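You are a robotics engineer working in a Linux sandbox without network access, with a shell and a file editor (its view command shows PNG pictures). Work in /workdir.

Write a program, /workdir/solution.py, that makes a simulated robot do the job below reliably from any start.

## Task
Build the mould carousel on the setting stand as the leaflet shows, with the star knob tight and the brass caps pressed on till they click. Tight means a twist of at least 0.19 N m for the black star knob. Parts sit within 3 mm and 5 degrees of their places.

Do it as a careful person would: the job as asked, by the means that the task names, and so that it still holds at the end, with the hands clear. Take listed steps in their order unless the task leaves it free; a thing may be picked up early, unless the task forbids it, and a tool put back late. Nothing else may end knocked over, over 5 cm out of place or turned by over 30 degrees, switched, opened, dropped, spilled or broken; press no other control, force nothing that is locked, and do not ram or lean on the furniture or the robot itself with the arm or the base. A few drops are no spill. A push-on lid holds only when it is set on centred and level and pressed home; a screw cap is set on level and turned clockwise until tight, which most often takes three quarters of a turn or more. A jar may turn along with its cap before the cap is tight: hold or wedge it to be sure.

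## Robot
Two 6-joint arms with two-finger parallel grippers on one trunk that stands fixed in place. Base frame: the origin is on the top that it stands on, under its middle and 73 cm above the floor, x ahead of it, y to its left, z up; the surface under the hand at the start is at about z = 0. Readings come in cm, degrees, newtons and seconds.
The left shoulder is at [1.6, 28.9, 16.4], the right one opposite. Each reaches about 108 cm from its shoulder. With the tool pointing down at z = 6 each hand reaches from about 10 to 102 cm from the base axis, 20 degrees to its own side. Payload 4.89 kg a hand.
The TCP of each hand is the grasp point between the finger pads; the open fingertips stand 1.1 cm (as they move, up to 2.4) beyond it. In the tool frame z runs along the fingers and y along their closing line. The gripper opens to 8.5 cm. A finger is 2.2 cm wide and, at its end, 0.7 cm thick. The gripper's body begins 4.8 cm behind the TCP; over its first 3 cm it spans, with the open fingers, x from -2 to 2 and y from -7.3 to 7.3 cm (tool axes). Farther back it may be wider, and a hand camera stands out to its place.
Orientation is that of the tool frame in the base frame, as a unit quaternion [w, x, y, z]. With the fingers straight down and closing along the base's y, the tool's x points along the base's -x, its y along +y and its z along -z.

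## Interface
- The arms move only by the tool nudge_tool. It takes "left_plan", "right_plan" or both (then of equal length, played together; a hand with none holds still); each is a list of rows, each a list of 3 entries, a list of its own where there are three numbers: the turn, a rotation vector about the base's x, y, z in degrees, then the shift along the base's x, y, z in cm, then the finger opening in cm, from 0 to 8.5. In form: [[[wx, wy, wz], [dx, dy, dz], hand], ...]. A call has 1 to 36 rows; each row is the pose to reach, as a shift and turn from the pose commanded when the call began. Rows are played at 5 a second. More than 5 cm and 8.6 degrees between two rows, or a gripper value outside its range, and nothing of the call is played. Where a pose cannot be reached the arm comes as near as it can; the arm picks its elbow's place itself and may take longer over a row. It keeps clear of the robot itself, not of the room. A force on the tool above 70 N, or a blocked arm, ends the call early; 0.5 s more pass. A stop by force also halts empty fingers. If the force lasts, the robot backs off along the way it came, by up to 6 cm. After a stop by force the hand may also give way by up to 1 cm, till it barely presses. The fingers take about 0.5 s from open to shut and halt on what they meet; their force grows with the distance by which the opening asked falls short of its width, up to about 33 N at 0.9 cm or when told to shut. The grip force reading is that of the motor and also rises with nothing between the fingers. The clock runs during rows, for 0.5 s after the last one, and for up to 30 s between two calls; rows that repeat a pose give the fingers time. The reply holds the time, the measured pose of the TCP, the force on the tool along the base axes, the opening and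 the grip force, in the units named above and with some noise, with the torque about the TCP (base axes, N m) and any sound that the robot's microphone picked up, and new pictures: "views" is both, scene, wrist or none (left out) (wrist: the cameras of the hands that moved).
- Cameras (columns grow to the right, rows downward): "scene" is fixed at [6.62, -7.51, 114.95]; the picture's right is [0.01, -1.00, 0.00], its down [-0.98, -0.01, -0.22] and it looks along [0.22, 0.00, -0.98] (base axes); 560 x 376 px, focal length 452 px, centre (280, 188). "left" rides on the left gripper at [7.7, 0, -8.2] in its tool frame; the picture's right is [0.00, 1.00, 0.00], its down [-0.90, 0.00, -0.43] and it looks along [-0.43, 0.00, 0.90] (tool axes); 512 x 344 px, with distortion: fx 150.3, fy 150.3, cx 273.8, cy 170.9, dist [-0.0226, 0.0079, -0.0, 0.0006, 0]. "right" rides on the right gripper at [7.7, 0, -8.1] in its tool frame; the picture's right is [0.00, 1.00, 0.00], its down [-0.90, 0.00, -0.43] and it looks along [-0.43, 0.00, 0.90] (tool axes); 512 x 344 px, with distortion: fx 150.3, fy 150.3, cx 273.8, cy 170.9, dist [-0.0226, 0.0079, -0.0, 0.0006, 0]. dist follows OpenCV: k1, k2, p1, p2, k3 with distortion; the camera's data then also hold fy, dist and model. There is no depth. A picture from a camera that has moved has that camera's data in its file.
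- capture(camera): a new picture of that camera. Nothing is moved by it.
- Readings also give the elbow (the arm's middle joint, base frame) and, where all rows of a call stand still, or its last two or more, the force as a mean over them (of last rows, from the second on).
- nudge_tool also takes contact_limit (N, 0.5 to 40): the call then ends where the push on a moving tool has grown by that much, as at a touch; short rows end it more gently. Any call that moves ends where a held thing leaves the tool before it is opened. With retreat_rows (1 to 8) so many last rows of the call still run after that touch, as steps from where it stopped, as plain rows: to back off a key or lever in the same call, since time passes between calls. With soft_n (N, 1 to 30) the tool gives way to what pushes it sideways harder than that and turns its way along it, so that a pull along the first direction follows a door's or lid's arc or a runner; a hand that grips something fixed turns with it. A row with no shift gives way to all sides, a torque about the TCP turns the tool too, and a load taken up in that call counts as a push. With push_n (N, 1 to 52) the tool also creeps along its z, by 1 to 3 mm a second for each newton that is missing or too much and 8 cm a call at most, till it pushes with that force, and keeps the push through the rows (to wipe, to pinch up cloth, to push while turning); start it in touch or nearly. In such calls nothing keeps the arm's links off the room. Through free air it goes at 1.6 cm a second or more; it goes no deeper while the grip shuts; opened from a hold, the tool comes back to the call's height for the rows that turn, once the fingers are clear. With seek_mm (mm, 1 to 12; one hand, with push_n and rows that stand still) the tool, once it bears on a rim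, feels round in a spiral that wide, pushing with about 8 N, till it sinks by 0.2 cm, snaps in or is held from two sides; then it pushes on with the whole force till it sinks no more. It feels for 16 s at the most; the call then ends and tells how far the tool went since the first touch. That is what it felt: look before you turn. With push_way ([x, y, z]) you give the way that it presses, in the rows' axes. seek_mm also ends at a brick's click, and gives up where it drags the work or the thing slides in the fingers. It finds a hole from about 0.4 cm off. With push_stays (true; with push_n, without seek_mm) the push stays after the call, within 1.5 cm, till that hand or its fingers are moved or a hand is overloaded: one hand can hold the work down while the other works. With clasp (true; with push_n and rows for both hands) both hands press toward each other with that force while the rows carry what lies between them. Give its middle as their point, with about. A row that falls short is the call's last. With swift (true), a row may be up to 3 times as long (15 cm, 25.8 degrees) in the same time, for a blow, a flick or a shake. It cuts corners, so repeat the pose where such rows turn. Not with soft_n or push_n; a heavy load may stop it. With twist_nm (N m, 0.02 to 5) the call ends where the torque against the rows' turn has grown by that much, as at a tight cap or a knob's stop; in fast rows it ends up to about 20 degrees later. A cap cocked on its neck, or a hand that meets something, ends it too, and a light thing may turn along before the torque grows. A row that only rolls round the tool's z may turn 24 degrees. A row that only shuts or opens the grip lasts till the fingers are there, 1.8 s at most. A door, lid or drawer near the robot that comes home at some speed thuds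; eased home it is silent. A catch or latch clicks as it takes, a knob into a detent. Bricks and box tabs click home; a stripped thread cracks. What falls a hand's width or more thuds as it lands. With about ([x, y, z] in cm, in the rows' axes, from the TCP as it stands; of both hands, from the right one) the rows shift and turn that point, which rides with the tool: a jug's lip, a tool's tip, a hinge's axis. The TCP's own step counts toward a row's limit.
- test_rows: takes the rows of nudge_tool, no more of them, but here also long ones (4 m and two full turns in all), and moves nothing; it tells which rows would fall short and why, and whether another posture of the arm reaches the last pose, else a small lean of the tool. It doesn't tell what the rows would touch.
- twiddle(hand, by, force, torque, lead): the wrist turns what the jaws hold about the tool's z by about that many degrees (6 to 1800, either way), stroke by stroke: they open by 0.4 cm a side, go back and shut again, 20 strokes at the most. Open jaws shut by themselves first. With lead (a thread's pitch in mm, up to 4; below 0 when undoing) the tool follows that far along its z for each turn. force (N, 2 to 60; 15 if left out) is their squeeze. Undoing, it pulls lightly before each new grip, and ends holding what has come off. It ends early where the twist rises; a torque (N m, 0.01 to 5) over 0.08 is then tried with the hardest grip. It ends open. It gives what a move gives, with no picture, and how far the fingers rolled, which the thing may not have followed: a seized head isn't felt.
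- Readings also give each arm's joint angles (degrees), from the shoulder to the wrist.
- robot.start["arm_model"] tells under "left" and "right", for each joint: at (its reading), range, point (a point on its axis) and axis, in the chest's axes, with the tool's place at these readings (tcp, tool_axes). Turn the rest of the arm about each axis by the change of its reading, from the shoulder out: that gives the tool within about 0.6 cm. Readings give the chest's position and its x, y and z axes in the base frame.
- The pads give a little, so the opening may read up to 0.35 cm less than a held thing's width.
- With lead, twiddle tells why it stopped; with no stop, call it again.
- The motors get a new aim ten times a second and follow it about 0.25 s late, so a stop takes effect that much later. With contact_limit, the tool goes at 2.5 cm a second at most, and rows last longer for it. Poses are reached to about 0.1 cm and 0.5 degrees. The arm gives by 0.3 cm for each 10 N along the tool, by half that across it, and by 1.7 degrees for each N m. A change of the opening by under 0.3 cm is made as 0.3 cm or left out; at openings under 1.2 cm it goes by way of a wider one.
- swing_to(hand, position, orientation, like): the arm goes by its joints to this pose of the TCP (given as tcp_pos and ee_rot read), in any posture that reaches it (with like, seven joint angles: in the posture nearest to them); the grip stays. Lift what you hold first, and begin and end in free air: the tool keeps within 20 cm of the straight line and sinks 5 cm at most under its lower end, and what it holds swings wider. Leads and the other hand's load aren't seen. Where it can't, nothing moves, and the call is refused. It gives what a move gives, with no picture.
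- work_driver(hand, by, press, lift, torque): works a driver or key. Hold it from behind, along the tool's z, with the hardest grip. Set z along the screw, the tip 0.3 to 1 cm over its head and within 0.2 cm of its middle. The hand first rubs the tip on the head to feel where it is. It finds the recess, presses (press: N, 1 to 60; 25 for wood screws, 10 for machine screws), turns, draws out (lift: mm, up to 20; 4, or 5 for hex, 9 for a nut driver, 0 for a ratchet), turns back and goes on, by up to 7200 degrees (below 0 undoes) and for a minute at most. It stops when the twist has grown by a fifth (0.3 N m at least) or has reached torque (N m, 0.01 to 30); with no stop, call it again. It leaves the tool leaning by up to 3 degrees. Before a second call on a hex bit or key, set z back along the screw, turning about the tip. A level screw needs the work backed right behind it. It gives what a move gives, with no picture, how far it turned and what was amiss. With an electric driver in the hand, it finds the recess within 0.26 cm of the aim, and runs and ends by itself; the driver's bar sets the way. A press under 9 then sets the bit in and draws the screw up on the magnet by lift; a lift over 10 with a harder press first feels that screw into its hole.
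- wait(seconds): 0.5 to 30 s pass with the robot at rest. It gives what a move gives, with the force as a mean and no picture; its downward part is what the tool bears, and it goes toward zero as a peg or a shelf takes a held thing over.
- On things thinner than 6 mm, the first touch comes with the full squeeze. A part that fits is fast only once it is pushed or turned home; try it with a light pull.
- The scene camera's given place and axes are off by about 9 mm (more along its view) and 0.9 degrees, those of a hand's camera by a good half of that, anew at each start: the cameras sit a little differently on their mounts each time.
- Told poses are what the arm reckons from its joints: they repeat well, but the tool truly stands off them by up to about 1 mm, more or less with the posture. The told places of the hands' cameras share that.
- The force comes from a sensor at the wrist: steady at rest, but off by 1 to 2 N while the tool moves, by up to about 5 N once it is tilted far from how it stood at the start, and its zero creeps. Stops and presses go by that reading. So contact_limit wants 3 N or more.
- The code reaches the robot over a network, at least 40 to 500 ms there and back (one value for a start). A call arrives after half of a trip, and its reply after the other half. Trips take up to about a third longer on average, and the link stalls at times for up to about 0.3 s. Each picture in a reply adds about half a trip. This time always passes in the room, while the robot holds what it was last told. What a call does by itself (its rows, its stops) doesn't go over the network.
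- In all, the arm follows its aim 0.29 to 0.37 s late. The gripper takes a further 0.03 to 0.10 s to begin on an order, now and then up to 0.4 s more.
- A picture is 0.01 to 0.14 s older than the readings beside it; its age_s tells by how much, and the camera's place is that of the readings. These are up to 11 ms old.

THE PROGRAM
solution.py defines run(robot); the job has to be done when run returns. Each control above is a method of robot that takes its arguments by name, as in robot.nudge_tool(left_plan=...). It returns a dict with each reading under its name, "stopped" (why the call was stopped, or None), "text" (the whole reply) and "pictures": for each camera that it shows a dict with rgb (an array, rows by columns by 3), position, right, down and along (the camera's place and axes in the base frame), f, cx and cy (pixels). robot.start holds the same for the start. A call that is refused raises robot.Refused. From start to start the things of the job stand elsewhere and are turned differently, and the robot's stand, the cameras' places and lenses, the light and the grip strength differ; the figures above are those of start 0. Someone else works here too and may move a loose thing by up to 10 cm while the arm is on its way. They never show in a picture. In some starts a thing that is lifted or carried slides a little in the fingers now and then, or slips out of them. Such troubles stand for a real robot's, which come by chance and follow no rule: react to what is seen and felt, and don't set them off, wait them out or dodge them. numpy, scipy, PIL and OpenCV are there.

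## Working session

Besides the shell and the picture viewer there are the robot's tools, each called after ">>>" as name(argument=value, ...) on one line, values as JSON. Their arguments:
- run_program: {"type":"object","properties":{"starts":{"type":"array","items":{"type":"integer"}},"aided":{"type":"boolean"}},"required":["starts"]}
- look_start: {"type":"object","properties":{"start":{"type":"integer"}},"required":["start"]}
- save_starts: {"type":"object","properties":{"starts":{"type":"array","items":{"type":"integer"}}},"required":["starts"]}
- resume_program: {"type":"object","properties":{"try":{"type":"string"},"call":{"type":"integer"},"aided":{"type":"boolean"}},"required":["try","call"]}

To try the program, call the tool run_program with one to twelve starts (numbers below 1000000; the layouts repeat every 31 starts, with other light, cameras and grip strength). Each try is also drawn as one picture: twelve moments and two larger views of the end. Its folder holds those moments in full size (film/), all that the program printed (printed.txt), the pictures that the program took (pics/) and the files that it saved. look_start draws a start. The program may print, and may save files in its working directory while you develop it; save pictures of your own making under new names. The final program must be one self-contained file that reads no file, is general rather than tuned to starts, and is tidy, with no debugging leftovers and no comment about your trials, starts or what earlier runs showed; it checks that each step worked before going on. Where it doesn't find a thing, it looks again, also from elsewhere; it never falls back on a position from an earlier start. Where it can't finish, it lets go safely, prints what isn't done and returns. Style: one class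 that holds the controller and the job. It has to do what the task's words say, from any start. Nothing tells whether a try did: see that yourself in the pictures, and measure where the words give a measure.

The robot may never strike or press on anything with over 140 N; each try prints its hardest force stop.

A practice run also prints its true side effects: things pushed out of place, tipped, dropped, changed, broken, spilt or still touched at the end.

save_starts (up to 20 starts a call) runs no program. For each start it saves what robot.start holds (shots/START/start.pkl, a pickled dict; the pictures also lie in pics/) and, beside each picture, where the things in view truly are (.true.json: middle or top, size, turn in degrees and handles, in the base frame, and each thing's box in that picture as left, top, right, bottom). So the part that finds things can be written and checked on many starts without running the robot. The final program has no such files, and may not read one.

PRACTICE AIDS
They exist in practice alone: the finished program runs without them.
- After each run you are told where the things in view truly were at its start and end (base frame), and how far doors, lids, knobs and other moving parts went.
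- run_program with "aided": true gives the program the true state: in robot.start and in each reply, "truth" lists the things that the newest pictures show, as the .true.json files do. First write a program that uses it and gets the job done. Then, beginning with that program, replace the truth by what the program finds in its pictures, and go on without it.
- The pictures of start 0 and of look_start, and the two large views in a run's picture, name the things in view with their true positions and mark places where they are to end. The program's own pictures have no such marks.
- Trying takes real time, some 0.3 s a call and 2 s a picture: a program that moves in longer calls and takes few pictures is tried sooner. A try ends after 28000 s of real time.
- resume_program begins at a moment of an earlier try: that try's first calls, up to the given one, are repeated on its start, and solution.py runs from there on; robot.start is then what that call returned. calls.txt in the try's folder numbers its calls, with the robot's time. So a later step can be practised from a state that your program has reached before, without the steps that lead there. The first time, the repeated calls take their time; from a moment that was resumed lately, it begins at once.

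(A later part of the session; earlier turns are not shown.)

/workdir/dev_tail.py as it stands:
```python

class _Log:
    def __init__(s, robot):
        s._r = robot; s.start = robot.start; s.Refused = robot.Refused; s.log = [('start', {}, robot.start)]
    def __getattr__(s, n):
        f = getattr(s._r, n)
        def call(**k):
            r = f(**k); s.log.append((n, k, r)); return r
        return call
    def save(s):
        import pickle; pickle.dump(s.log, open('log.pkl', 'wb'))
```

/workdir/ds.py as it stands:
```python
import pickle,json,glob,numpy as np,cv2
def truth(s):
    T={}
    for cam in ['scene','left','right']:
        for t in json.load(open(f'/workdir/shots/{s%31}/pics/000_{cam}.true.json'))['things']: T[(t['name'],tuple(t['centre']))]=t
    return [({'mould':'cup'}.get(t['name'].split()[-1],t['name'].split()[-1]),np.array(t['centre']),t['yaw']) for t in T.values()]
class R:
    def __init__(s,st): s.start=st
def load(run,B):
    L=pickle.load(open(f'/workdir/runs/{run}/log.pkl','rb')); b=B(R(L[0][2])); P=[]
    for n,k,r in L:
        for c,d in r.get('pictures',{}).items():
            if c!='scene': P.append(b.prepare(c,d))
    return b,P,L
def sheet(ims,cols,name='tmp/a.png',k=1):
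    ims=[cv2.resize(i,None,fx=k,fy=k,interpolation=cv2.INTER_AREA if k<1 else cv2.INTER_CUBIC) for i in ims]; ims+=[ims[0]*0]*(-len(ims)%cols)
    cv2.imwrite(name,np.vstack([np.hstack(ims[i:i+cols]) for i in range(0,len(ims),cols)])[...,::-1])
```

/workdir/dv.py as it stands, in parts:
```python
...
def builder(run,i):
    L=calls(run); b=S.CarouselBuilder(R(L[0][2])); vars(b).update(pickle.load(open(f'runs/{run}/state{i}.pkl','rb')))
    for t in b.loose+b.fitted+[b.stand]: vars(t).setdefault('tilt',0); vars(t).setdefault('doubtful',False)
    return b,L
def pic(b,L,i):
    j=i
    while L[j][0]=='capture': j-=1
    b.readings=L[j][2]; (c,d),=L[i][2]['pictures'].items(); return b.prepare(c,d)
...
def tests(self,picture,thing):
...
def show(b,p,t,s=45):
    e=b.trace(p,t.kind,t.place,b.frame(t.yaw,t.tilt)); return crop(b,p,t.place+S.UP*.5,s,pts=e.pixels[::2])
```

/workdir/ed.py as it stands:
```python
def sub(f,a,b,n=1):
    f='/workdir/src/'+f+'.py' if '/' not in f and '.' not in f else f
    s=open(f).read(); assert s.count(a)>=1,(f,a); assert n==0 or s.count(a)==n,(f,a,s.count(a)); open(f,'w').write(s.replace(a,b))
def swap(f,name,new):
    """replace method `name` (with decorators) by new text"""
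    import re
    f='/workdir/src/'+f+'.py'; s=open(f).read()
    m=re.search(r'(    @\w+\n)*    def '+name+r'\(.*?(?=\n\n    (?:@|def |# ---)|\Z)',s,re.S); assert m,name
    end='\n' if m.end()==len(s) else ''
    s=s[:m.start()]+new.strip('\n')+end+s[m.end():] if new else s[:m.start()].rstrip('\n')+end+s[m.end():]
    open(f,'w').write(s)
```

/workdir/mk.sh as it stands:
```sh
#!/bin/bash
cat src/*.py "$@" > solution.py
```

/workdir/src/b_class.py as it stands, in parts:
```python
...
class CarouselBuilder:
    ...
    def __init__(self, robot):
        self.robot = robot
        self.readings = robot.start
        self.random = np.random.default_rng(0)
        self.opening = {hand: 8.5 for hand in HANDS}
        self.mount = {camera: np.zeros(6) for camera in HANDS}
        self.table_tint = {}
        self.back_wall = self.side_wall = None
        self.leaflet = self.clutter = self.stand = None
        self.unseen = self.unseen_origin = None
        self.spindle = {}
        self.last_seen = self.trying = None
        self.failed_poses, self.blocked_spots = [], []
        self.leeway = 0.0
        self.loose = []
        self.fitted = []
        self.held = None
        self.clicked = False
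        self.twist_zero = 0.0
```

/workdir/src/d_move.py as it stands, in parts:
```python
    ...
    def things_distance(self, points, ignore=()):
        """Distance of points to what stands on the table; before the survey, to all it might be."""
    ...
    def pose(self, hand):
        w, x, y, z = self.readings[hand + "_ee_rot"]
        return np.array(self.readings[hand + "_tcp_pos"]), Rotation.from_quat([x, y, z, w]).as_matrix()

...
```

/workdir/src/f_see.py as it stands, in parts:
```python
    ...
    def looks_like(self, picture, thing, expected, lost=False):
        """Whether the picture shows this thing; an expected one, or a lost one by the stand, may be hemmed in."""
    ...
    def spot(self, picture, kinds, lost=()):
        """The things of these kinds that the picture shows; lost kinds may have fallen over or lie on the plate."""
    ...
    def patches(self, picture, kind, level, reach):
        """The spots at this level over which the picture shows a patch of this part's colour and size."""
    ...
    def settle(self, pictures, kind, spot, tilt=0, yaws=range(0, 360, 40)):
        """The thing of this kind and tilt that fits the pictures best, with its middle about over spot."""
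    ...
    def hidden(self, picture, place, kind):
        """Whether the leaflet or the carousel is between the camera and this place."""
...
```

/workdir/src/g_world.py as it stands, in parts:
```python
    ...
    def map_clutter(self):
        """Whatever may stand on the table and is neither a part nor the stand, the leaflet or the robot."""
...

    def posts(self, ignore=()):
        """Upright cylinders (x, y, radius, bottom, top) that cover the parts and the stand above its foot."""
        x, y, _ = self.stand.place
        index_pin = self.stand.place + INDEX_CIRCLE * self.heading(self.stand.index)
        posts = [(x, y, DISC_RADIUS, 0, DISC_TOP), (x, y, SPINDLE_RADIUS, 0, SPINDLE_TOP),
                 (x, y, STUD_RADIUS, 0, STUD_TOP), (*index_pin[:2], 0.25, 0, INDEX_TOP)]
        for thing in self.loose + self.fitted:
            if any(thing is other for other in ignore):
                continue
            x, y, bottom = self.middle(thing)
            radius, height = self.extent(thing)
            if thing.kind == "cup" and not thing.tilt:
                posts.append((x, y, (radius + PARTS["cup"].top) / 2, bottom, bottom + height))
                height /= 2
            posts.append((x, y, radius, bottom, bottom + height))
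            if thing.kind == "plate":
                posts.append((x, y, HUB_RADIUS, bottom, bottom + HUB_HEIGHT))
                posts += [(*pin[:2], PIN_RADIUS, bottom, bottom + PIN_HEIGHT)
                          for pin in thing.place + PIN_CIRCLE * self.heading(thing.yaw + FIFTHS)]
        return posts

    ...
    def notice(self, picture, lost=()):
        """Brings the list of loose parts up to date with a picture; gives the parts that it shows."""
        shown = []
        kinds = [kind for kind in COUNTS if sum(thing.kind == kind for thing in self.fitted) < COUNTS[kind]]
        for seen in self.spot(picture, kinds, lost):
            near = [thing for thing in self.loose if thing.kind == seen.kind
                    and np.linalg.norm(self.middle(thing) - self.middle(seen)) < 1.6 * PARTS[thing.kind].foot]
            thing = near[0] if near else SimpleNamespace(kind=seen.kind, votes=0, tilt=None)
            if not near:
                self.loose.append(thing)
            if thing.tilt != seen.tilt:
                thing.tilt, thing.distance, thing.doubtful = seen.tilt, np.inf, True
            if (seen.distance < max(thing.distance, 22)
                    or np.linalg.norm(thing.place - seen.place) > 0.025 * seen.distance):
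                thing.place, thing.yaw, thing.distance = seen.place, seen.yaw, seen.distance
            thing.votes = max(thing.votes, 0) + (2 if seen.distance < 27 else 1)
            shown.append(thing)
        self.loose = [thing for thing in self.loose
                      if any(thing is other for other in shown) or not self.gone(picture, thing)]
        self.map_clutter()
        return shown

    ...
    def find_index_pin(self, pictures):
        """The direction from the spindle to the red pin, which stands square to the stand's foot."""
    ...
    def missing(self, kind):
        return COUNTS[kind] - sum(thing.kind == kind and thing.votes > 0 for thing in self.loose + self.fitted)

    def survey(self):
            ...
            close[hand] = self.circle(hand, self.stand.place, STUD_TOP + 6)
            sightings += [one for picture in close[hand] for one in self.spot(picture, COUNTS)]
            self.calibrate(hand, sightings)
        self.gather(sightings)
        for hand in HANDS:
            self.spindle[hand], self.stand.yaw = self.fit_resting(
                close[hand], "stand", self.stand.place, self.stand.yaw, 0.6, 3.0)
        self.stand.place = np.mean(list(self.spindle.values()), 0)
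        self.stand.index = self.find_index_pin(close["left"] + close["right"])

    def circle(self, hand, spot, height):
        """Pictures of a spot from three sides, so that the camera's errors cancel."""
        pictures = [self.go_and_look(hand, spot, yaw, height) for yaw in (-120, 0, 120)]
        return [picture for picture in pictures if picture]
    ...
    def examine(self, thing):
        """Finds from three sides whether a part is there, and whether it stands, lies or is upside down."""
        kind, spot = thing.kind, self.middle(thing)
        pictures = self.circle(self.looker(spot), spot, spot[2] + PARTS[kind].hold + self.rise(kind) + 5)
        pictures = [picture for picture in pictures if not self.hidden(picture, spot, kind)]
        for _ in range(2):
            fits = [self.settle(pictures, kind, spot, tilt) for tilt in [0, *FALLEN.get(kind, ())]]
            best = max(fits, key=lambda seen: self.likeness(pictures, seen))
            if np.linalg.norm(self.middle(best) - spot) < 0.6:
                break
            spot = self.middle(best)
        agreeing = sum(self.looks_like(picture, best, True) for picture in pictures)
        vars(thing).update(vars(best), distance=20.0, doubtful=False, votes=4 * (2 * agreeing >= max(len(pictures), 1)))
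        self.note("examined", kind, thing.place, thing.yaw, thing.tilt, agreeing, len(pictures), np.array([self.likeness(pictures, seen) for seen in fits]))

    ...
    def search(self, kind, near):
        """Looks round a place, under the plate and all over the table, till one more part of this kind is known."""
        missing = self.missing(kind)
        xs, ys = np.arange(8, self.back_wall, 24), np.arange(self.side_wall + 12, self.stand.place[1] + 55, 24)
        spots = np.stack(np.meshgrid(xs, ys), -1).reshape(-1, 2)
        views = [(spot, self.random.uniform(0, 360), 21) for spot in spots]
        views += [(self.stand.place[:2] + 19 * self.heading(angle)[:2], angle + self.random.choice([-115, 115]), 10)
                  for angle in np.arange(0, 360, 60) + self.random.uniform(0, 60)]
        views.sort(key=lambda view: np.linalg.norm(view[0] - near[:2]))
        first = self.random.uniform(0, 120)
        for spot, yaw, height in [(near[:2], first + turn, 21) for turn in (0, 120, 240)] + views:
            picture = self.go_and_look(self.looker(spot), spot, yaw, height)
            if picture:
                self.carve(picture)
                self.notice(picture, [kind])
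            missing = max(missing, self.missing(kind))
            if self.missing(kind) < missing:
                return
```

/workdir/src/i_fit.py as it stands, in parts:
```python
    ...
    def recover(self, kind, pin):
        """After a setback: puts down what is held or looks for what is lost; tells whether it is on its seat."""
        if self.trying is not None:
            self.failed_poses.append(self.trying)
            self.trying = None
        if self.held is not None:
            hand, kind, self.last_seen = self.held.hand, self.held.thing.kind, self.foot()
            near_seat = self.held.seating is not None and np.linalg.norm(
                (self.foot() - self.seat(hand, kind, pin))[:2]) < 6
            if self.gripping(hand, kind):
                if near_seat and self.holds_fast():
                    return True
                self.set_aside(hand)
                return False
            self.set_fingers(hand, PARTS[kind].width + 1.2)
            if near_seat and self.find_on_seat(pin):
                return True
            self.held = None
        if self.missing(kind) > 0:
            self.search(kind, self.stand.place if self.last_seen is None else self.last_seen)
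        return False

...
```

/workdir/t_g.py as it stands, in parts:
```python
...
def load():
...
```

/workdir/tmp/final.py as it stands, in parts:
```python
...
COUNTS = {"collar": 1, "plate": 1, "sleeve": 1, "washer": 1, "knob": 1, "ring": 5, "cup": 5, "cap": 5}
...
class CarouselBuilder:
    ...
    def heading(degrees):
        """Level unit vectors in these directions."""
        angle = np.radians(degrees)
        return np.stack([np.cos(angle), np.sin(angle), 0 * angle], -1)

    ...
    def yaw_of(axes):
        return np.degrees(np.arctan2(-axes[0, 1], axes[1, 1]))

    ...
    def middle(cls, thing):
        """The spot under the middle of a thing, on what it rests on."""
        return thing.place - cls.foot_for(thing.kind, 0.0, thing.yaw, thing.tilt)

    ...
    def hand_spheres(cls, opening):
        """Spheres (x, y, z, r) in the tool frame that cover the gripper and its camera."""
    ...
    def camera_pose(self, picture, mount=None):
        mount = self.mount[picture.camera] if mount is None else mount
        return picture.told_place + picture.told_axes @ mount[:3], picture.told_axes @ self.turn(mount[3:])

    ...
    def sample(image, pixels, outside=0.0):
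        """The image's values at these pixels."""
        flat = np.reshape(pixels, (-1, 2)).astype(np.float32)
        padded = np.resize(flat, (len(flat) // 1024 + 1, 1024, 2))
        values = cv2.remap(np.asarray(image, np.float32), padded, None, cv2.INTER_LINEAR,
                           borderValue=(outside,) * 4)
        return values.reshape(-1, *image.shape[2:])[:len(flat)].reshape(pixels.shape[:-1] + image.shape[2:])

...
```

View /workdir/runs/032_start104/film.png

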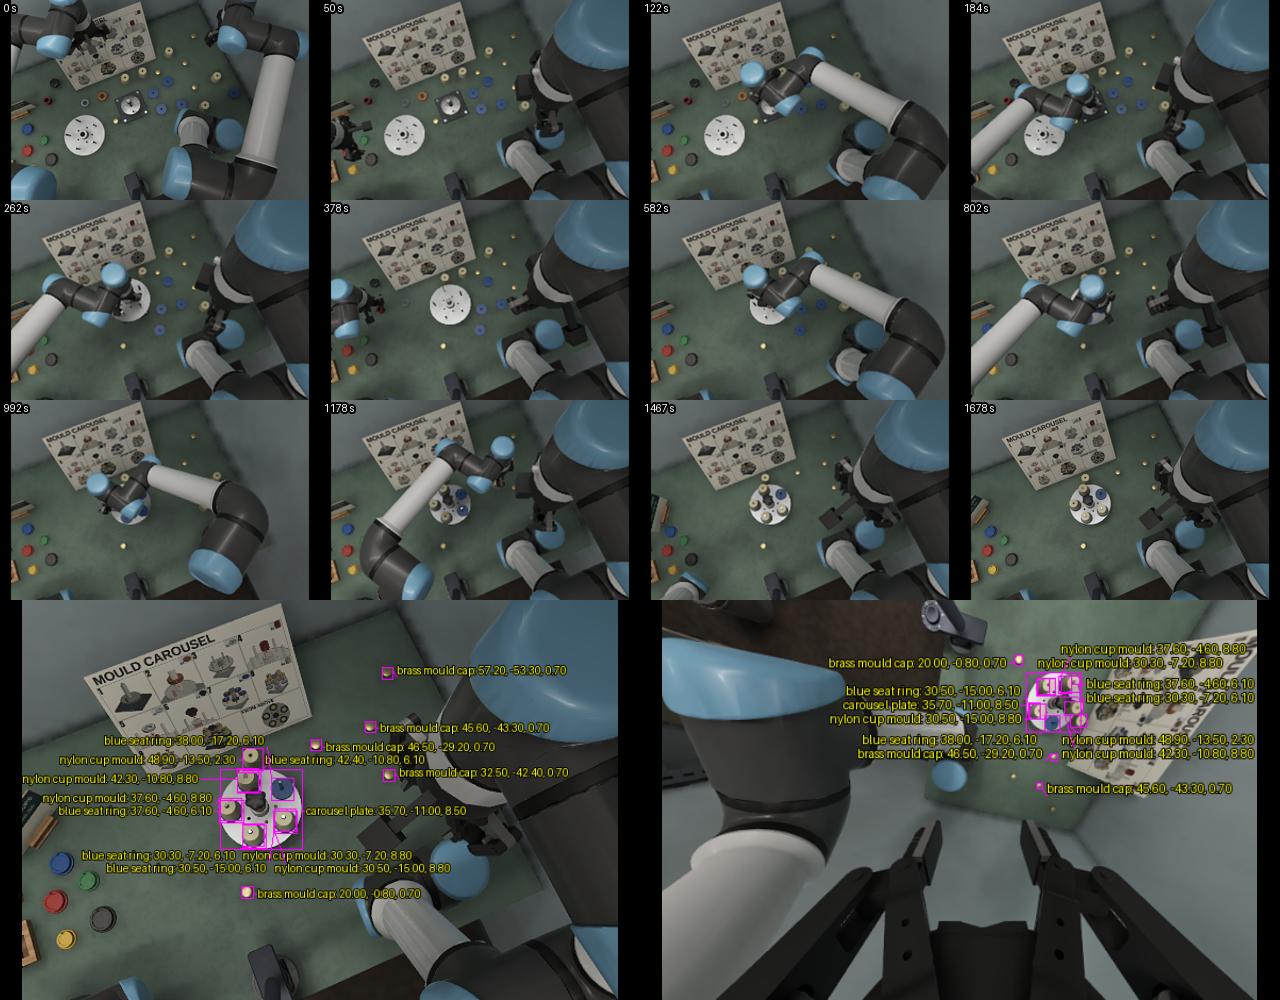

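```bash
cd /workdir && python3 lg.py 032_start104 a 426:460 | sed 's/head pan.*\]//' | cut -c1-130; cat > tmp/q.py <<'E'
import sys; sys.path.insert(0,'/workdir')
from dv import *
b,L=builder('032_start104',13)
cup=min(b.loose,key=lambda t:np.linalg.norm(t.place-[49,-13.4,0])); print(cup)
ims=[]
for i in range(426,460):
    if L[i][0]!='capture': continue
    p=pic(b,L,i)
    t=b.settle([p],'cup',np.array([48.9,-13.5,0]))
    if np.linalg.norm(b.camera_pose(p)[0][:2]-t.place[:2])<35:
        print(i,b.camera_pose(p)[0],b.hidden(p,t.place,'cup'),b.looks_like(p,t,False,True),b.looks_like(p,t,True),tests(b,p,t),[s for s in b.patches(p,'cup',0,40) if np.linalg.norm(s-t.place)<3])
        ims.append(show(b,p,t))
    f=NS(kind='cup',place=np.array([40.54,51.46,2.29]),yaw=-89.9,tilt=95.5)
    if np.linalg.norm(b.camera_pose(p)[0][:2]-f.place[:2])<35:
        print('F',i,b.camera_pose(p)[0],b.looks_like(p,f,False,True),b.looks_like(p,f,True),tests(b,p,f)); ims.append(show(b,p,f,70))
ims+=[ims[0]*0]*(-len(ims)%5)
cv2.imwrite('tmp/a.png',np.vstack([np.hstack(ims[i:i+5]) for i in range(0,len(ims),5)])[...,::-1])
E
python3 tmp/q.py
```

```text
  n seen cup right
  s 13 ('cup', 3) 426
427 1075s r nudg 20 {} [ 48.9  -13.33  19.35] [0.8 0.5 0.4] [-0.09  0.14  0.01] 5.73 
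428 1077s r nudg 5 {} [ 49.   -13.31  10.39] [ 0.9 -0.9  0.5] [0.12 0.14 0.02] 5.73 
430 1079s r nudg 2 {} [ 48.9  -13.29  10.29] [ 0.6 -0.7  0.1] [0.09 0.08 0.03] 5.73 
431 1084s r nudg 24 {'contact_limit': 5} [ 48.89 -13.34   4.49] [-0.1 -0.5  1.2] [ 0.05 -0.01  0.02] 5.73 
432 1086s r nudg 2 {} [ 48.88 -13.34   4.52] [0.2 0.2 1.7] [0.   0.11 0.01] 4.07 
434 1088s r nudg 4 {} [ 48.85 -13.34  10.35] [ 0.3 -0.5 -0.3] [0.04 0.07 0.01] 2.8  4 : the held thing left the tool
  n SETBACK the cup did not come up with the hand
435 1090s r nudg 2 {} [ 48.86 -13.34  10.35] [ 0.3 -0.4 -0.3] [0.02 0.07 0.01] 5.32 
436 1095s r nudg 22 {} [ 13.47 -28.63  68.45] [ 0.8 -0.7  0.6] [0.09 0.13 0.  ] 5.32 
437 1100s l nudg 20 {} [41.85 36.76 13.08] [-0.5  0.4  0.5] [-0.05 -0.04  0.04] 5.28 
439 1106s l nudg 20 {} [45.49 43.29 13.12] [-0.7  0.3  0.4] [-0.05 -0.08  0.01] 5.28 
441 1112s l nudg 20 {} [41.84 41.79 13.05] [-0.9  0.4  0.3] [-0.06 -0.11  0.01] 5.28 
  n examined cup [40.54 51.46  2.29] -89.91 95.5 3 3 [0.97 1.68 1.09]
443 1121s l nudg 25 {} [ 44.04 -15.82  16.89] [-1.1  0.5  0.7] [-0.04 -0.13  0.06] 5.68 
444 1124s l nudg 14 {} [ 22.08 -42.32  10.54] [-1.6  0.   1.3] [ 0.06 -0.23  0.07] 5.68 
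446 1131s l nudg 24 {'contact_limit': 5} [ 22.06 -42.28   4.7 ] [-1.6 -0.4  1.4] [ 0.11 -0.25  0.08] 5.68 
447 1132s l nudg 2 {} [ 22.07 -42.28   4.72] [-1.8  0.3  2.3] [ 0.08 -0.28  0.09] 4.05 
449 1134s l nudg 4 {} [ 22.04 -42.29  10.57] [-2.  -0.1  0.3] [ 0.07 -0.28  0.07] 4.05 
450 1138s l nudg 11 {} [ 31.95 -33.58  10.66] [-1.   0.2 -0.4] [-0.02 -0.13  0.06] 4.05 
451 1144s l nudg 25 {'contact_limit': 5} [ 31.95 -33.62   4.71] [-0.3  0.2  2.3] [-0.01  0.02  0.06] 4.05 
452 1145s l nudg 2 {} [ 31.94 -33.63   4.63] [-0.7  0.4  0.3] [-0.03 -0.08  0.06] 5.36 
453 1147s l nudg 4 {} [ 31.92 -33.6   10.52] [-0.8  0.  -0.2] [ 0.   -0.1   0.04] 5.36 
454 1149s l nudg 3 {} [ 32.1  -33.8   10.38] [-0.6  0.5  0.2] [-0.06 -0.06  0.03] 5.75 
456 1151s l nudg 2 {} [ 31.91 -33.6   10.3 ] [-0.4  0.6  0.1] [-0.07 -0.03  0.03] 5.75 
457 1152s l nudg 2 {} [ 31.99 -33.78  10.33] [-0.3  0.7  0.2] [-0.1  -0.01  0.03] 5.75 
458 1153s l nudg 2 {} [ 31.92 -33.64  10.34] [-0.4  0.5  0.6] [-0.05 -0.03  0.04] 5.75 
459 1159s l nudg 24 {'contact_limit': 5} [ 31.9  -33.65   4.51] [-0.5  0.6  0.6] [-0.07 -0.03  0.03] 5.75 
460 1161s l nudg 2 {} [ 31.89 -33.65   4.53] [-1.1  0.8  1. ] [-0.06 -0.09  0.03] 4.05 
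namespace(kind='cup', place=array([ 48.95, -13.31,   0.  ]), yaw=np.float64(-0.0), tilt=0, distance=np.float64(20.76533276263536), votes=14, doubtful=False)
426 [22.73 -7.31 27.76] True False False share=0.76 face=0.06 inner=0.35 table=0.00 carr=0.73 edge=0.49 shade=-0.46 hole=0.00 g=-0.11 b=-0.01 lev=31.14 []
429 [ 55.56 -17.07  18.89] False True True share=1.00 face=1.00 inner=1.00 table=1.00 carr=0.00 edge=0.52 shade=0.30 hole=1.30 g=-0.08 b=-0.21 lev=168.35 [array([ 48.31, -13.07,   0.  ])]
433 [ 55.4  -17.17  13.02] False False False share=0.55 face=1.00 inner=1.00 table=0.71 carr=0.04 edge=0.46 shade=0.44 hole=1.06 g=-0.06 b=-0.27 lev=67.65 [array([ 47.15, -12.42,   0.  ]), array([ 50.15, -14.17,   0.  ])]
F 438 [45.84 44.15 22.22] False True share=1.00 face=0.53 inner=0.84 table=0.69 carr=0.30 edge=0.43 shade=0.21 hole=-0.45 g=-0.05 b=-0.25 lev=64.83
F 440 [37.08 43.21 22.3 ] False True share=1.00 face=0.47 inner=0.93 table=0.40 carr=0.45 edge=0.23 shade=0.33 hole=-0.05 g=-0.04 b=-0.12 lev=69.61
F 442 [46.17 34.63 22.21] False True share=0.84 face=0.29 inner=0.87 table=0.67 carr=0.28 edge=0.47 shade=0.02 hole=-0.46 g=-0.04 b=-0.44 lev=54.25
445 [ 29.27 -34.77  17.25] False False False unseen []
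448 [ 29.28 -34.73  11.37] False False False unseen []
455 [ 27.66 -26.62  19.52] False False False share=0.26 face=0.00 inner=0.58 table=0.59 carr=0.00 edge=0.23 shade=0.03 hole=nan g=0.00 b=0.00 lev=0.00 []/workdir/dv.py:31: RuntimeWarning: invalid value encountered in scalar divide
  hole = np.log(np.median(self.sample(bright, face)) / self.sample(bright, middle).mean())
```

View /workdir/tmp/a.png

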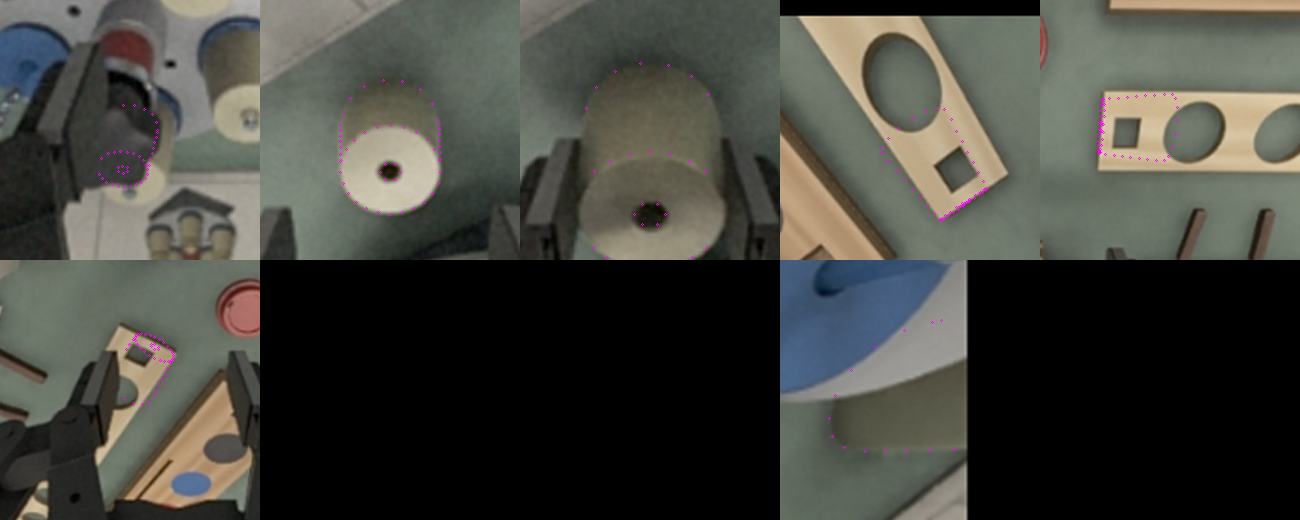

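```bash
cd /workdir && cat > tmp/p.py <<'E'
import sys; sys.path.insert(0,'/workdir')
from ed import *
sub('b_class','''        self.unseen = self.unseen_origin = None
''','''        self.unseen = self.unseen_origin = self.fixtures = None
        self.overlooked = set()
''')
sub('g_world','''    def posts(self, ignore=()):''','''    def amid_fixtures(self, thing):
        """Whether a thing is where the survey showed neither the table nor a part, and so is likely no part."""
        footprint = self.middle(thing) + np.multiply.outer([0.8, 1.7], self.heading(np.arange(0, 360, 30.0)))
        return self.sample(self.fixtures.T, (footprint - self.unseen_origin)[..., :2]).mean() > 0.65

    def posts(self, ignore=()):''')
sub('g_world','''        for seen in self.spot(picture, kinds, lost):
''','''        for seen in self.spot(picture, kinds, lost):
            if self.amid_fixtures(seen) and (seen.tilt or seen.kind not in self.overlooked):
                continue
''')
sub('g_world','''            if thing.tilt != seen.tilt:
''','''            if thing.tilt != seen.tilt or thing.votes <= 0:
''')
sub('g_world','''        self.stand.index = self.find_index_pin(close["left"] + close["right"])
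''','''        self.stand.index = self.find_index_pin(close["left"] + close["right"])
        self.map_clutter()
        self.fixtures = self.unseen[..., 0].copy()
        self.overlooked = {kind for kind in COUNTS if self.missing(kind) > 0}
''')
sub('g_world','''        agreeing = sum(self.looks_like(picture, best, True) for picture in pictures)
''','''        agreeing = sum(self.looks_like(picture, best, not self.amid_fixtures(best)) for picture in pictures)
''')
sub('g_world','''            if self.missing(kind) < missing:
                return''','''            if self.missing(kind) < missing:
                return
        self.overlooked.add(kind)''')
sub('i_fit','''            self.trying = None
        if self.held is not None:
            hand, kind, self.last_seen''','''            self.trying = None
        had_hold = self.held is not None
        if had_hold:
            hand, kind, self.last_seen''')
sub('i_fit','''        if self.missing(kind) > 0:
            self.search(''','''        if had_hold or self.missing(kind) > 0:
            self.search(''')
E
python3 tmp/p.py && ./mk.sh dev1.py dev_tail.py && cat > tmp/q.py <<'E'
import sys; sys.path.insert(0,'/workdir')
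from dv import *
import glob
# fixture share at every place where a part was examined / known in any later state
ims=[]
for run in sorted(glob.glob('runs/032*')+glob.glob('runs/030*')+glob.glob('runs/028*')):
    b,L=builder(run[5:],0); b.map_clutter(); b.fixtures=b.unseen[...,0].copy()
    def share(t):
        f=b.middle(t)+np.multiply.outer([.8,1.7],b.heading(np.arange(0,360,30.))); return b.sample(b.fixtures.T,(f-b.unseen_origin)[...,:2]).mean()
    out=set(); short=[k for k in S.COUNTS if b.missing(k)>0]
    for f in glob.glob(run+'/state*.pkl'):
        for t in pickle.load(open(f,'rb'))['loose']:
            if share(t)>.2: out.add(f"{t.kind}({t.place[0]:.0f},{t.place[1]:.0f}){'?' if t.doubtful else ''}:{share(t):.2f}")
    for n,k,r in pickle.load(open(run+'/log.pkl','rb')):
        if n=='note' and k[0]=='examined':
            t=NS(kind=k[1],place=k[2],yaw=k[3],tilt=k[4])
            if share(t)>.2: out.add(f"EX{t.kind}({t.place[0]:.0f},{t.place[1]:.0f})a{k[5]}:{share(t):.2f}")
    print(run[5:],short,*sorted(out))
    if len(ims)<12: ims.append(cv2.resize(np.pad(b.fixtures,((0,95-b.fixtures.shape[0]),(0,200-b.fixtures.shape[1])),constant_values=1)[::-1,::-1].astype(np.uint8)*255,None,fx=2,fy=2,interpolation=0))
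cv2.imwrite('tmp/a.png',np.vstack([np.hstack(ims[i:i+3]) for i in range(0,12,3)]))
E
python3 tmp/q.py
```

```text
028_start72 []
028_start73 []
028_start74 [] EXknob(27,41)a0:1.00 knob(27,41):1.00
028_start75 []
028_start76 []
028_start77 []
028_start78 []
028_start79 []
028_start80 []
028_start81 []
028_start82 []
028_start98 []
030_start103 []
030_start107 []
030_start113 []
030_start116 []
030_start86 []
030_start87 []
030_start88 [] EXsleeve(36,49)a0:1.00 sleeve(36,49):1.00
030_start89 []
030_start90 []
030_start91 []
030_start92 []
030_start93 []
032_start100 []
032_start101 []
032_start102 []
032_start104 [] EXcup(40,50)a2:1.00 EXcup(41,51)a3:1.00 EXcup(52,35)a2:0.83 cup(41,51):1.00 cup(42,47)?:0.81
032_start105 []
032_start106 [] cap(49,28)?:0.56
032_start117 []
032_start94 []
032_start95 []
032_start96 []
032_start97 []
032_start99 []
```

View /workdir/tmp/a.png

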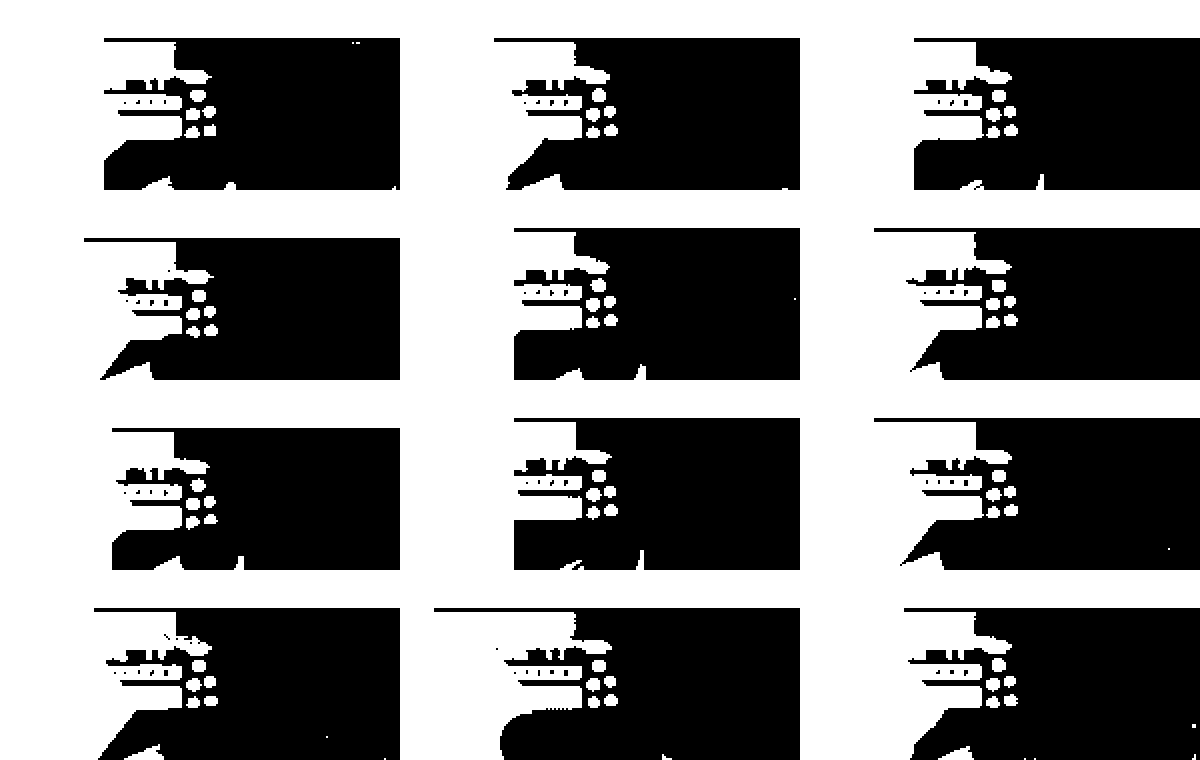

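```bash
cd /workdir && f() { python3 lg.py $1 a $2 | sed 's/head pan.*\]//' | cut -c1-140; echo; }; f 032_start94 598:632; python3 lg.py 032_start106 n 435:470 | cut -c1-150;  python3 lg.py 032_start106 n 560:620 | cut -c1-150; f 032_start104 160:185
```

```text
598 1428s r nudg 14 {'contact_limit': 5} [37.65  5.29 13.93] [ 1.9 -0.1  1.4] [-0.06  0.28  0.01] 2.61  14 : the force on the tool changed 
  n down [-0.02  0.02  0.15]
599 1431s r nudg 12 {'push_n': 24} [37.73  5.39 13.39] [-0.5 -0.9 23.3] [-0.11  0.18 -0.03] 2.61 heard: snap
  n press [37.79  5.44 10.71] True
600 1434s r nudg 12 {'push_n': 3} [37.69  5.32 13.49] [ 0.4 -0.5  3.6] [-0.05  0.13 -0.01] 2.61 
  n centre 0.08
601 1436s r nudg 2 {'contact_limit': 8} [37.66  5.32 13.5 ] [3.3 0.  3. ] [-0.01  0.13  0.03] 2.61 
  n centre 0.06
602 1437s r nudg 2 {} [37.54  5.29 13.38] [ 1.4 -0.9  1.3] [0.13 0.19 0.01] 3.78 
603 1439s r nudg 3 {} [37.54  5.27 17.13] [ 2.  -0.3  0.3] [0.04 0.27 0.  ] 3.78 
  n seen cap right
  s 18 ('cap', 3) 604
605 1446s r nudg 15 {} [ 38.53 -13.57   7.23] [ 0.8 -0.1  0.5] [0.   0.1  0.02] 4.21 
607 1447s r nudg 2 {} [ 38.5  -13.37   7.37] [0.9 0.  0.1] [0.   0.12 0.  ] 4.21 
608 1451s r nudg 21 {'contact_limit': 5} [ 38.39 -13.37   4.2 ] [ 1.1 -1.1  1.5] [0.17 0.17 0.03] 4.21  14 : the force on the tool changed 
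609 1452s r nudg 3 {} [ 38.38 -13.34   8.87] [ 2.1 -0.6  0.5] [0.08 0.29 0.  ] 4.21 
  n SETBACK the fingers met something on the way to the cap
610 1455s r nudg 5 {} [ 38.58 -13.42   7.24] [ 0.7 -0.1  0.3] [0.01 0.1  0.02] 4.21 
612 1456s r nudg 2 {} [ 38.49 -13.55   7.36] [1.2 0.  0.2] [0.   0.15 0.02] 4.21 
613 1460s r nudg 21 {'contact_limit': 5} [ 38.5  -13.52   4.1 ] [ 1.7 -1.   1.3] [0.12 0.22 0.02] 4.21  15 : the force on the tool changed 
614 1462s r nudg 3 {} [ 38.45 -13.53   8.8 ] [0.9 0.5 0.4] [-0.09  0.13  0.  ] 4.21 
  n SETBACK the fingers met something on the way to the cap
615 1467s r nudg 20 {} [ 54.14 -37.35   7.33] [1.8 0.  0.1] [ 0.    0.25 -0.08] 4.21 
616 1469s r nudg 5 {} [ 55.22 -42.93   7.51] [1.8 0.2 0.3] [ 0.01  0.23 -0.1 ] 4.21 
618 1474s r nudg 21 {'contact_limit': 5} [ 55.2  -42.88   2.91] [ 2.  -0.3  0.2] [ 0.05  0.25 -0.1 ] 4.21 
619 1476s r nudg 2 {} [ 55.21 -42.88   2.92] [ 2.8 -0.3  1.1] [ 0.07  0.31 -0.11] 2.61 
621 1478s r nudg 4 {} [ 55.23 -42.89   7.56] [ 1.7 -0.3  0. ] [ 0.07  0.22 -0.1 ] 2.61 
622 1481s r nudg 7 {} [ 49.52 -35.35   7.5 ] [ 2.2 -0.3  0.4] [ 0.08  0.31 -0.02] 2.61 
623 1486s r nudg 21 {'contact_limit': 5} [ 49.58 -35.37   2.94] [ 1.1 -0.4  2.8] [0.1  0.24 0.  ] 2.61 
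624 1487s r nudg 2 {} [ 49.59 -35.37   2.83] [ 2.  -0.9  0.6] [0.14 0.27 0.02] 3.78 
625 1489s r nudg 3 {} [ 49.53 -35.36   7.55] [1.4 0.3 0.2] [ 0.    0.18 -0.05] 3.78 
626 1496s r nudg 29 {} [ 13.49 -28.54  68.37] [1.7 0.2 0.6] [-0.03  0.24  0.  ] 3.78 
627 1503s l nudg 32 {} [ 49.94 -35.49   7.31] [-0.6  0.  -0.7] [ 0.02 -0.07  0.01] 4.21 
629 1505s l nudg 2 {} [ 50.27 -35.55   7.3 ] [-0.5  0.1 -0.2] [ 0.   -0.08  0.02] 4.21 
630 1506s l nudg 2 {} [ 50.14 -35.56   7.32] [-0.4  0.  -0.5] [ 0.03 -0.03  0.01] 4.21 
631 1511s l nudg 21 {'contact_limit': 5} [ 50.13 -35.56   2.68] [-1.1  0.  -0.2] [ 0.02 -0.14  0.03] 4.21 
632 1513s l nudg 2 {} [ 50.13 -35.57   2.7 ] [-1.5 -0.4  0.4] [ 0.04 -0.18  0.02] 2.61 

  n slip cup -0.14 [0.13 0.   4.42] 0.06
  n aim [0.1  0.04 5.  ] 2.2
  n down [-0.    0.05  5.5 ]
  n down [0.01 0.05 5.4 ]
  n seek [ 0.02 -0.26 -0.  ]
  n seen cup right
  s 13 ('cup', 3) 445
  n examined cap [ 43.99 -50.37   0.  ] -0.0 0 3 3 [2.23 1.53 1.88]
  n SETBACK no room to take the cup
  n slip cap -0.04 [0.05 0.   2.57] 0.08
  n aim [ 0.04 -0.01  5.  ] 1.57
  n down [-0.12  0.01  0.14]
  n press [32.62 -9.52 10.83] True
  n centre -0.1
  n centre -0.1
  n centre -0.02
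  n seen cap right
  s 18 ('cap', 3) 577
  n slip cap -0.01 [0.05 0.   2.73] 0.02
  n aim [0.02 0.   5.  ] 1.12
  n down [ 0.03 -0.04  0.16]
  n press [ 25.38 -12.03  10.64] True
  n centre -0.02
  n seen cap right
  s 19 ('cap', 4) 594
  n SETBACK no loose cap is to be seen
  n examined cap [23.45 -4.21  0.  ] -0.0 0 3 3 [2.15 1.5  1.84]
  n slip cap -0.3 [-0.01  0.    2.65] 0.04
  n aim [ 0.04 -0.07  5.  ] -0.07
  n down [0.08 0.03 0.89]
  n down [-0.07 -0.06  0.17]
  n press [ 25.33 -19.88  10.77] True
  n centre -0.12
161 421s l nudg 4 {} [45.98  8.78  6.61] [ 0.1  0.5 -0.9] [-0.08  0.02  0.  ] 3.77 
162 425s l nudg 14 {} [ 35.62 -10.94  18.09] [ 0.3  0.9 -0.6] [-0.13  0.07  0.01] 3.77 
163 426s l nudg 3 {} [ 35.63 -10.93  18.09] [ 0.3  1.  -0.7] [-0.14  0.07  0.02] 3.77 
  n slip washer -0.0 [0.04 0.   2.47] -0.02
165 428s l nudg 2 {} [ 35.74 -10.97  16.43] [0.1 0.4 0. ] [-0.07  0.05  0.02] 3.77 
166 429s l nudg 2 {} [ 35.61 -11.01  16.4 ] [ 0.1  0.5 -0.1] [-0.07  0.04  0.02] 3.77 
167 431s l nudg 2 {} [ 35.65 -10.92  16.4 ] [-0.1  0.3 -0.3] [-0.05  0.    0.01] 3.77 
168 432s l nudg 2 {} [ 35.64 -11.02  16.44] [-0.4  0.7 -0.4] [-0.1  -0.04  0.02] 3.77 
169 436s l nudg 16 {'contact_limit': 5} [ 35.67 -10.97  14.07] [0.1 0.5 2.1] [-0.1  -0.01  0.03] 3.77 
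  n down [0.02 0.   0.  ]
170 438s l nudg 2 {} [ 35.7  -11.    13.97] [0.  0.6 0.4] [-0.08  0.01  0.03] 4.96 
171 439s l nudg 3 {} [ 35.65 -10.94  18.03] [ 0.1  0.3 -0.4] [-0.04  0.03  0.  ] 4.96 
  n seen washer left
  s 4 ('knob', None) 172
173 445s l nudg 21 {} [13.45 28.51 68.4 ] [ 0.3  0.7 -0.1] [-0.09  0.06  0.01] 4.96 
174 452s r nudg 29 {} [60.29 18.71  8.91] [ 0.8 -1.   0.7] [0.13 0.1  0.04] 5.92 
  n SETBACK no room to take the knob
176 456s r nudg 13 {} [60.18 18.8   9.23] [ 0.3 -1.6  2.6] [0.2  0.2  0.12] 5.92 
178 462s r nudg 23 {'contact_limit': 5} [60.18 18.79  3.7 ] [ 0.2 -2.2  2.4] [0.27 0.15 0.17] 5.92 
179 464s r nudg 2 {} [60.18 18.79  3.72] [-0.6 -2.2  2.6] [0.31 0.04 0.19] 4.28 
181 466s r nudg 4 {} [60.2  18.8   9.17] [ 0.2 -2.4  1.6] [0.3  0.14 0.15] 4.28 
182 469s r nudg 8 {} [47.05 20.3   9.18] [ 0.8 -0.1 -1.1] [0.04 0.04 0.04] 4.28 
183 474s r nudg 23 {'contact_limit': 5} [47.11 20.32  3.73] [0.2 0.2 1.9] [-0.01 -0.03 -0.02] 4.28 
184 476s r nudg 2 {} [47.1  20.32  3.61] [ 0.4  0.7 -0.5] [-0.08  0.02 -0.03] 5.52 
185 477s r nudg 4 {} [47.08 20.31  9.16] [ 0.3  0.8 -1.1] [-0.09 -0.05 -0.03] 5.52 
```

```bash
cd /workdir && f() { python3 lg.py $1 a $2 | sed 's/head pan.*\]//' | cut -c1-140; echo; }; f 032_start94 645:668;  python3 lg.py 032_start94 n 510:560 | grep -v 'slip\|aim\|down\|centre' | cut -c1-140; cat > tmp/q.py <<'E'
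import sys; sys.path.insert(0,'/workdir')
from dv import *
b,L=builder('032_start94',18); b.fixtures=b.unseen[...,0]
cap=min(b.loose,key=lambda t:np.linalg.norm(t.place-[38.5,-13.5,0])); print(cap)
for i in (608,613):
    b.readings=L[i][2]; tcp,ax=b.pose('right'); s=b.hand_spheres(4.2); P=tcp+s[:,:3]@ax.T
    d=b.things_distance(P,[cap])-s[:,3]; k=d.argsort()[:3]; print(i,b.yaw_of(ax),ax[:,2],d[k],s[k],P[k])
ims=[cv2.resize(pic(b,L,i).rgb,None,fx=1.3,fy=1.3) for i in (606,611)]
cv2.imwrite('tmp/a.png',np.hstack(ims)[...,::-1])
E
python3 tmp/q.py
```

```text
645 1541s l nudg 2 {'contact_limit': 8} [30.57  2.97 13.44] [-2.3 -2.8  5.1] [-0.17 -0.06 -0.06] 2.57 
646 1543s l nudg 2 {} [30.59  2.96 13.46] [-0.8  0.3 -0.6] [-0.04 -0.11  0.03] 3.78 
647 1545s l nudg 3 {} [30.57  3.07 17.03] [-0.7  0.3 -1.4] [-0.03 -0.1   0.  ] 3.78 
  n seen cap left
  s 19 ('cap', 4) 648
649 1549s l nudg 12 {} [ 38.71 -13.89   7.52] [ 0.1  1.1 -0.3] [-0.08  0.05  0.1 ] 4.21 
651 1551s l nudg 2 {} [ 38.83 -13.88   7.51] [ 0.1  0.2 -0.6] [0.07 0.05 0.07] 4.21 
652 1556s l nudg 21 {'contact_limit': 5} [ 38.82 -13.9    2.95] [-0.1  0.5 -1. ] [0.04 0.04 0.06] 4.21 
653 1558s l nudg 2 {} [ 38.82 -13.9    2.97] [-0.3 -0.1 -0.3] [0.06 0.04 0.06] 2.61 
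655 1560s l nudg 4 {} [ 38.8  -13.9    7.57] [-0.1  0.6 -1.7] [0.03 0.05 0.06] 2.61 
656 1562s l nudg 4 {} [ 38.16 -20.76   7.61] [-0.1  0.4 -1.3] [0.04 0.04 0.05] 2.61 
657 1567s l nudg 21 {'contact_limit': 5} [ 38.22 -20.77   2.97] [-0.3  0.5  1.7] [-0.02  0.    0.06] 2.61 
658 1568s l nudg 2 {} [ 38.22 -20.79   2.87] [-0.6  0.3 -0.4] [ 0.03 -0.03  0.03] 3.78 
659 1570s l nudg 3 {} [ 38.22 -20.78   7.54] [ 0.   0.2 -1.5] [0.1  0.07 0.04] 3.78 
660 1572s l nudg 6 {} [ 38.05 -20.49   7.29] [-0.6 -0.3 -0.6] [ 0.05 -0.09  0.  ] 4.21 
662 1574s l nudg 2 {} [ 38.13 -20.38   7.28] [-0.7 -0.4 -0.5] [ 0.08 -0.09  0.02] 4.21 
663 1579s l nudg 21 {'contact_limit': 5} [ 38.1  -20.41   2.65] [-1.  -0.4 -0.5] [ 0.08 -0.13  0.03] 4.21 
664 1580s l nudg 2 {} [ 38.1  -20.41   2.66] [-0.4 -0.1 -0.3] [ 0.03 -0.05  0.03] 2.54 
666 1582s l nudg 4 {} [ 38.08 -20.4    7.29] [-0.7 -0.3 -1.4] [ 0.05 -0.08  0.01] 2.54 
667 1586s l nudg 13 {} [30.44 -4.78 17.13] [-0.8 -0.2 -1.1] [ 0.03 -0.1   0.  ] 2.54 
668 1588s l nudg 3 {} [30.43 -4.79 17.12] [-0.9 -0.2 -1.4] [ 0.04 -0.13  0.  ] 2.54 

516 1242s l nudg 12 {} [ 35.66 -14.49  17.07] [-0.8 -0.1 -0.5] [ 0.05 -0.12  0.01] 1.33 heard: thud  8 : the held thing left the tool
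  n SETBACK stopped in row 8 (left hand): the held thing left the tool; the commanded pose is now the measured one
  n examined cap [ 38.67 -13.51   0.  ] -0.0 0 3 3 [2.13 1.6  1.83]
534 1286s l nudg 4 {} [ 52.07 -21.26   7.33] [-1.1 -0.2 -1.3] [ 0.05 -0.14  0.  ] 1.33  4 : the held thing left the tool
  n SETBACK the cap did not come up with the hand
  n examined cap [ 51.38 -21.97   0.  ] -0.0 0 3 3 [2.15 1.53 1.74]
namespace(kind='cap', votes=9, tilt=0, distance=np.float64(18.99774348429311), doubtful=False, place=array([ 38.46, -13.58,   0.  ]), yaw=np.float64(-0.0))
608 90.08075449236506 [ 0.  0. -1.] [1.31 1.6  1.76] [[  0.     0.   -10.2    4.  ]
 [ -0.55   3.2   -1.56   1.  ]
 [ -0.55   2.8   -0.46   0.85]] [[ 38.36 -13.4   14.4 ]
 [ 35.18 -12.83   5.76]
 [ 35.59 -12.83   4.66]]
613 119.99857871415153 [-0.  0. -1.] [1.4  1.51 1.72] [[  0.     0.   -10.2    4.  ]
 [ -0.55  -3.2   -1.56   1.  ]
 [ -0.55  -2.8   -0.46   0.85]] [[ 38.53 -13.56  14.3 ]
 [ 41.   -11.45   5.66]
 [ 40.65 -11.65   4.56]]
```

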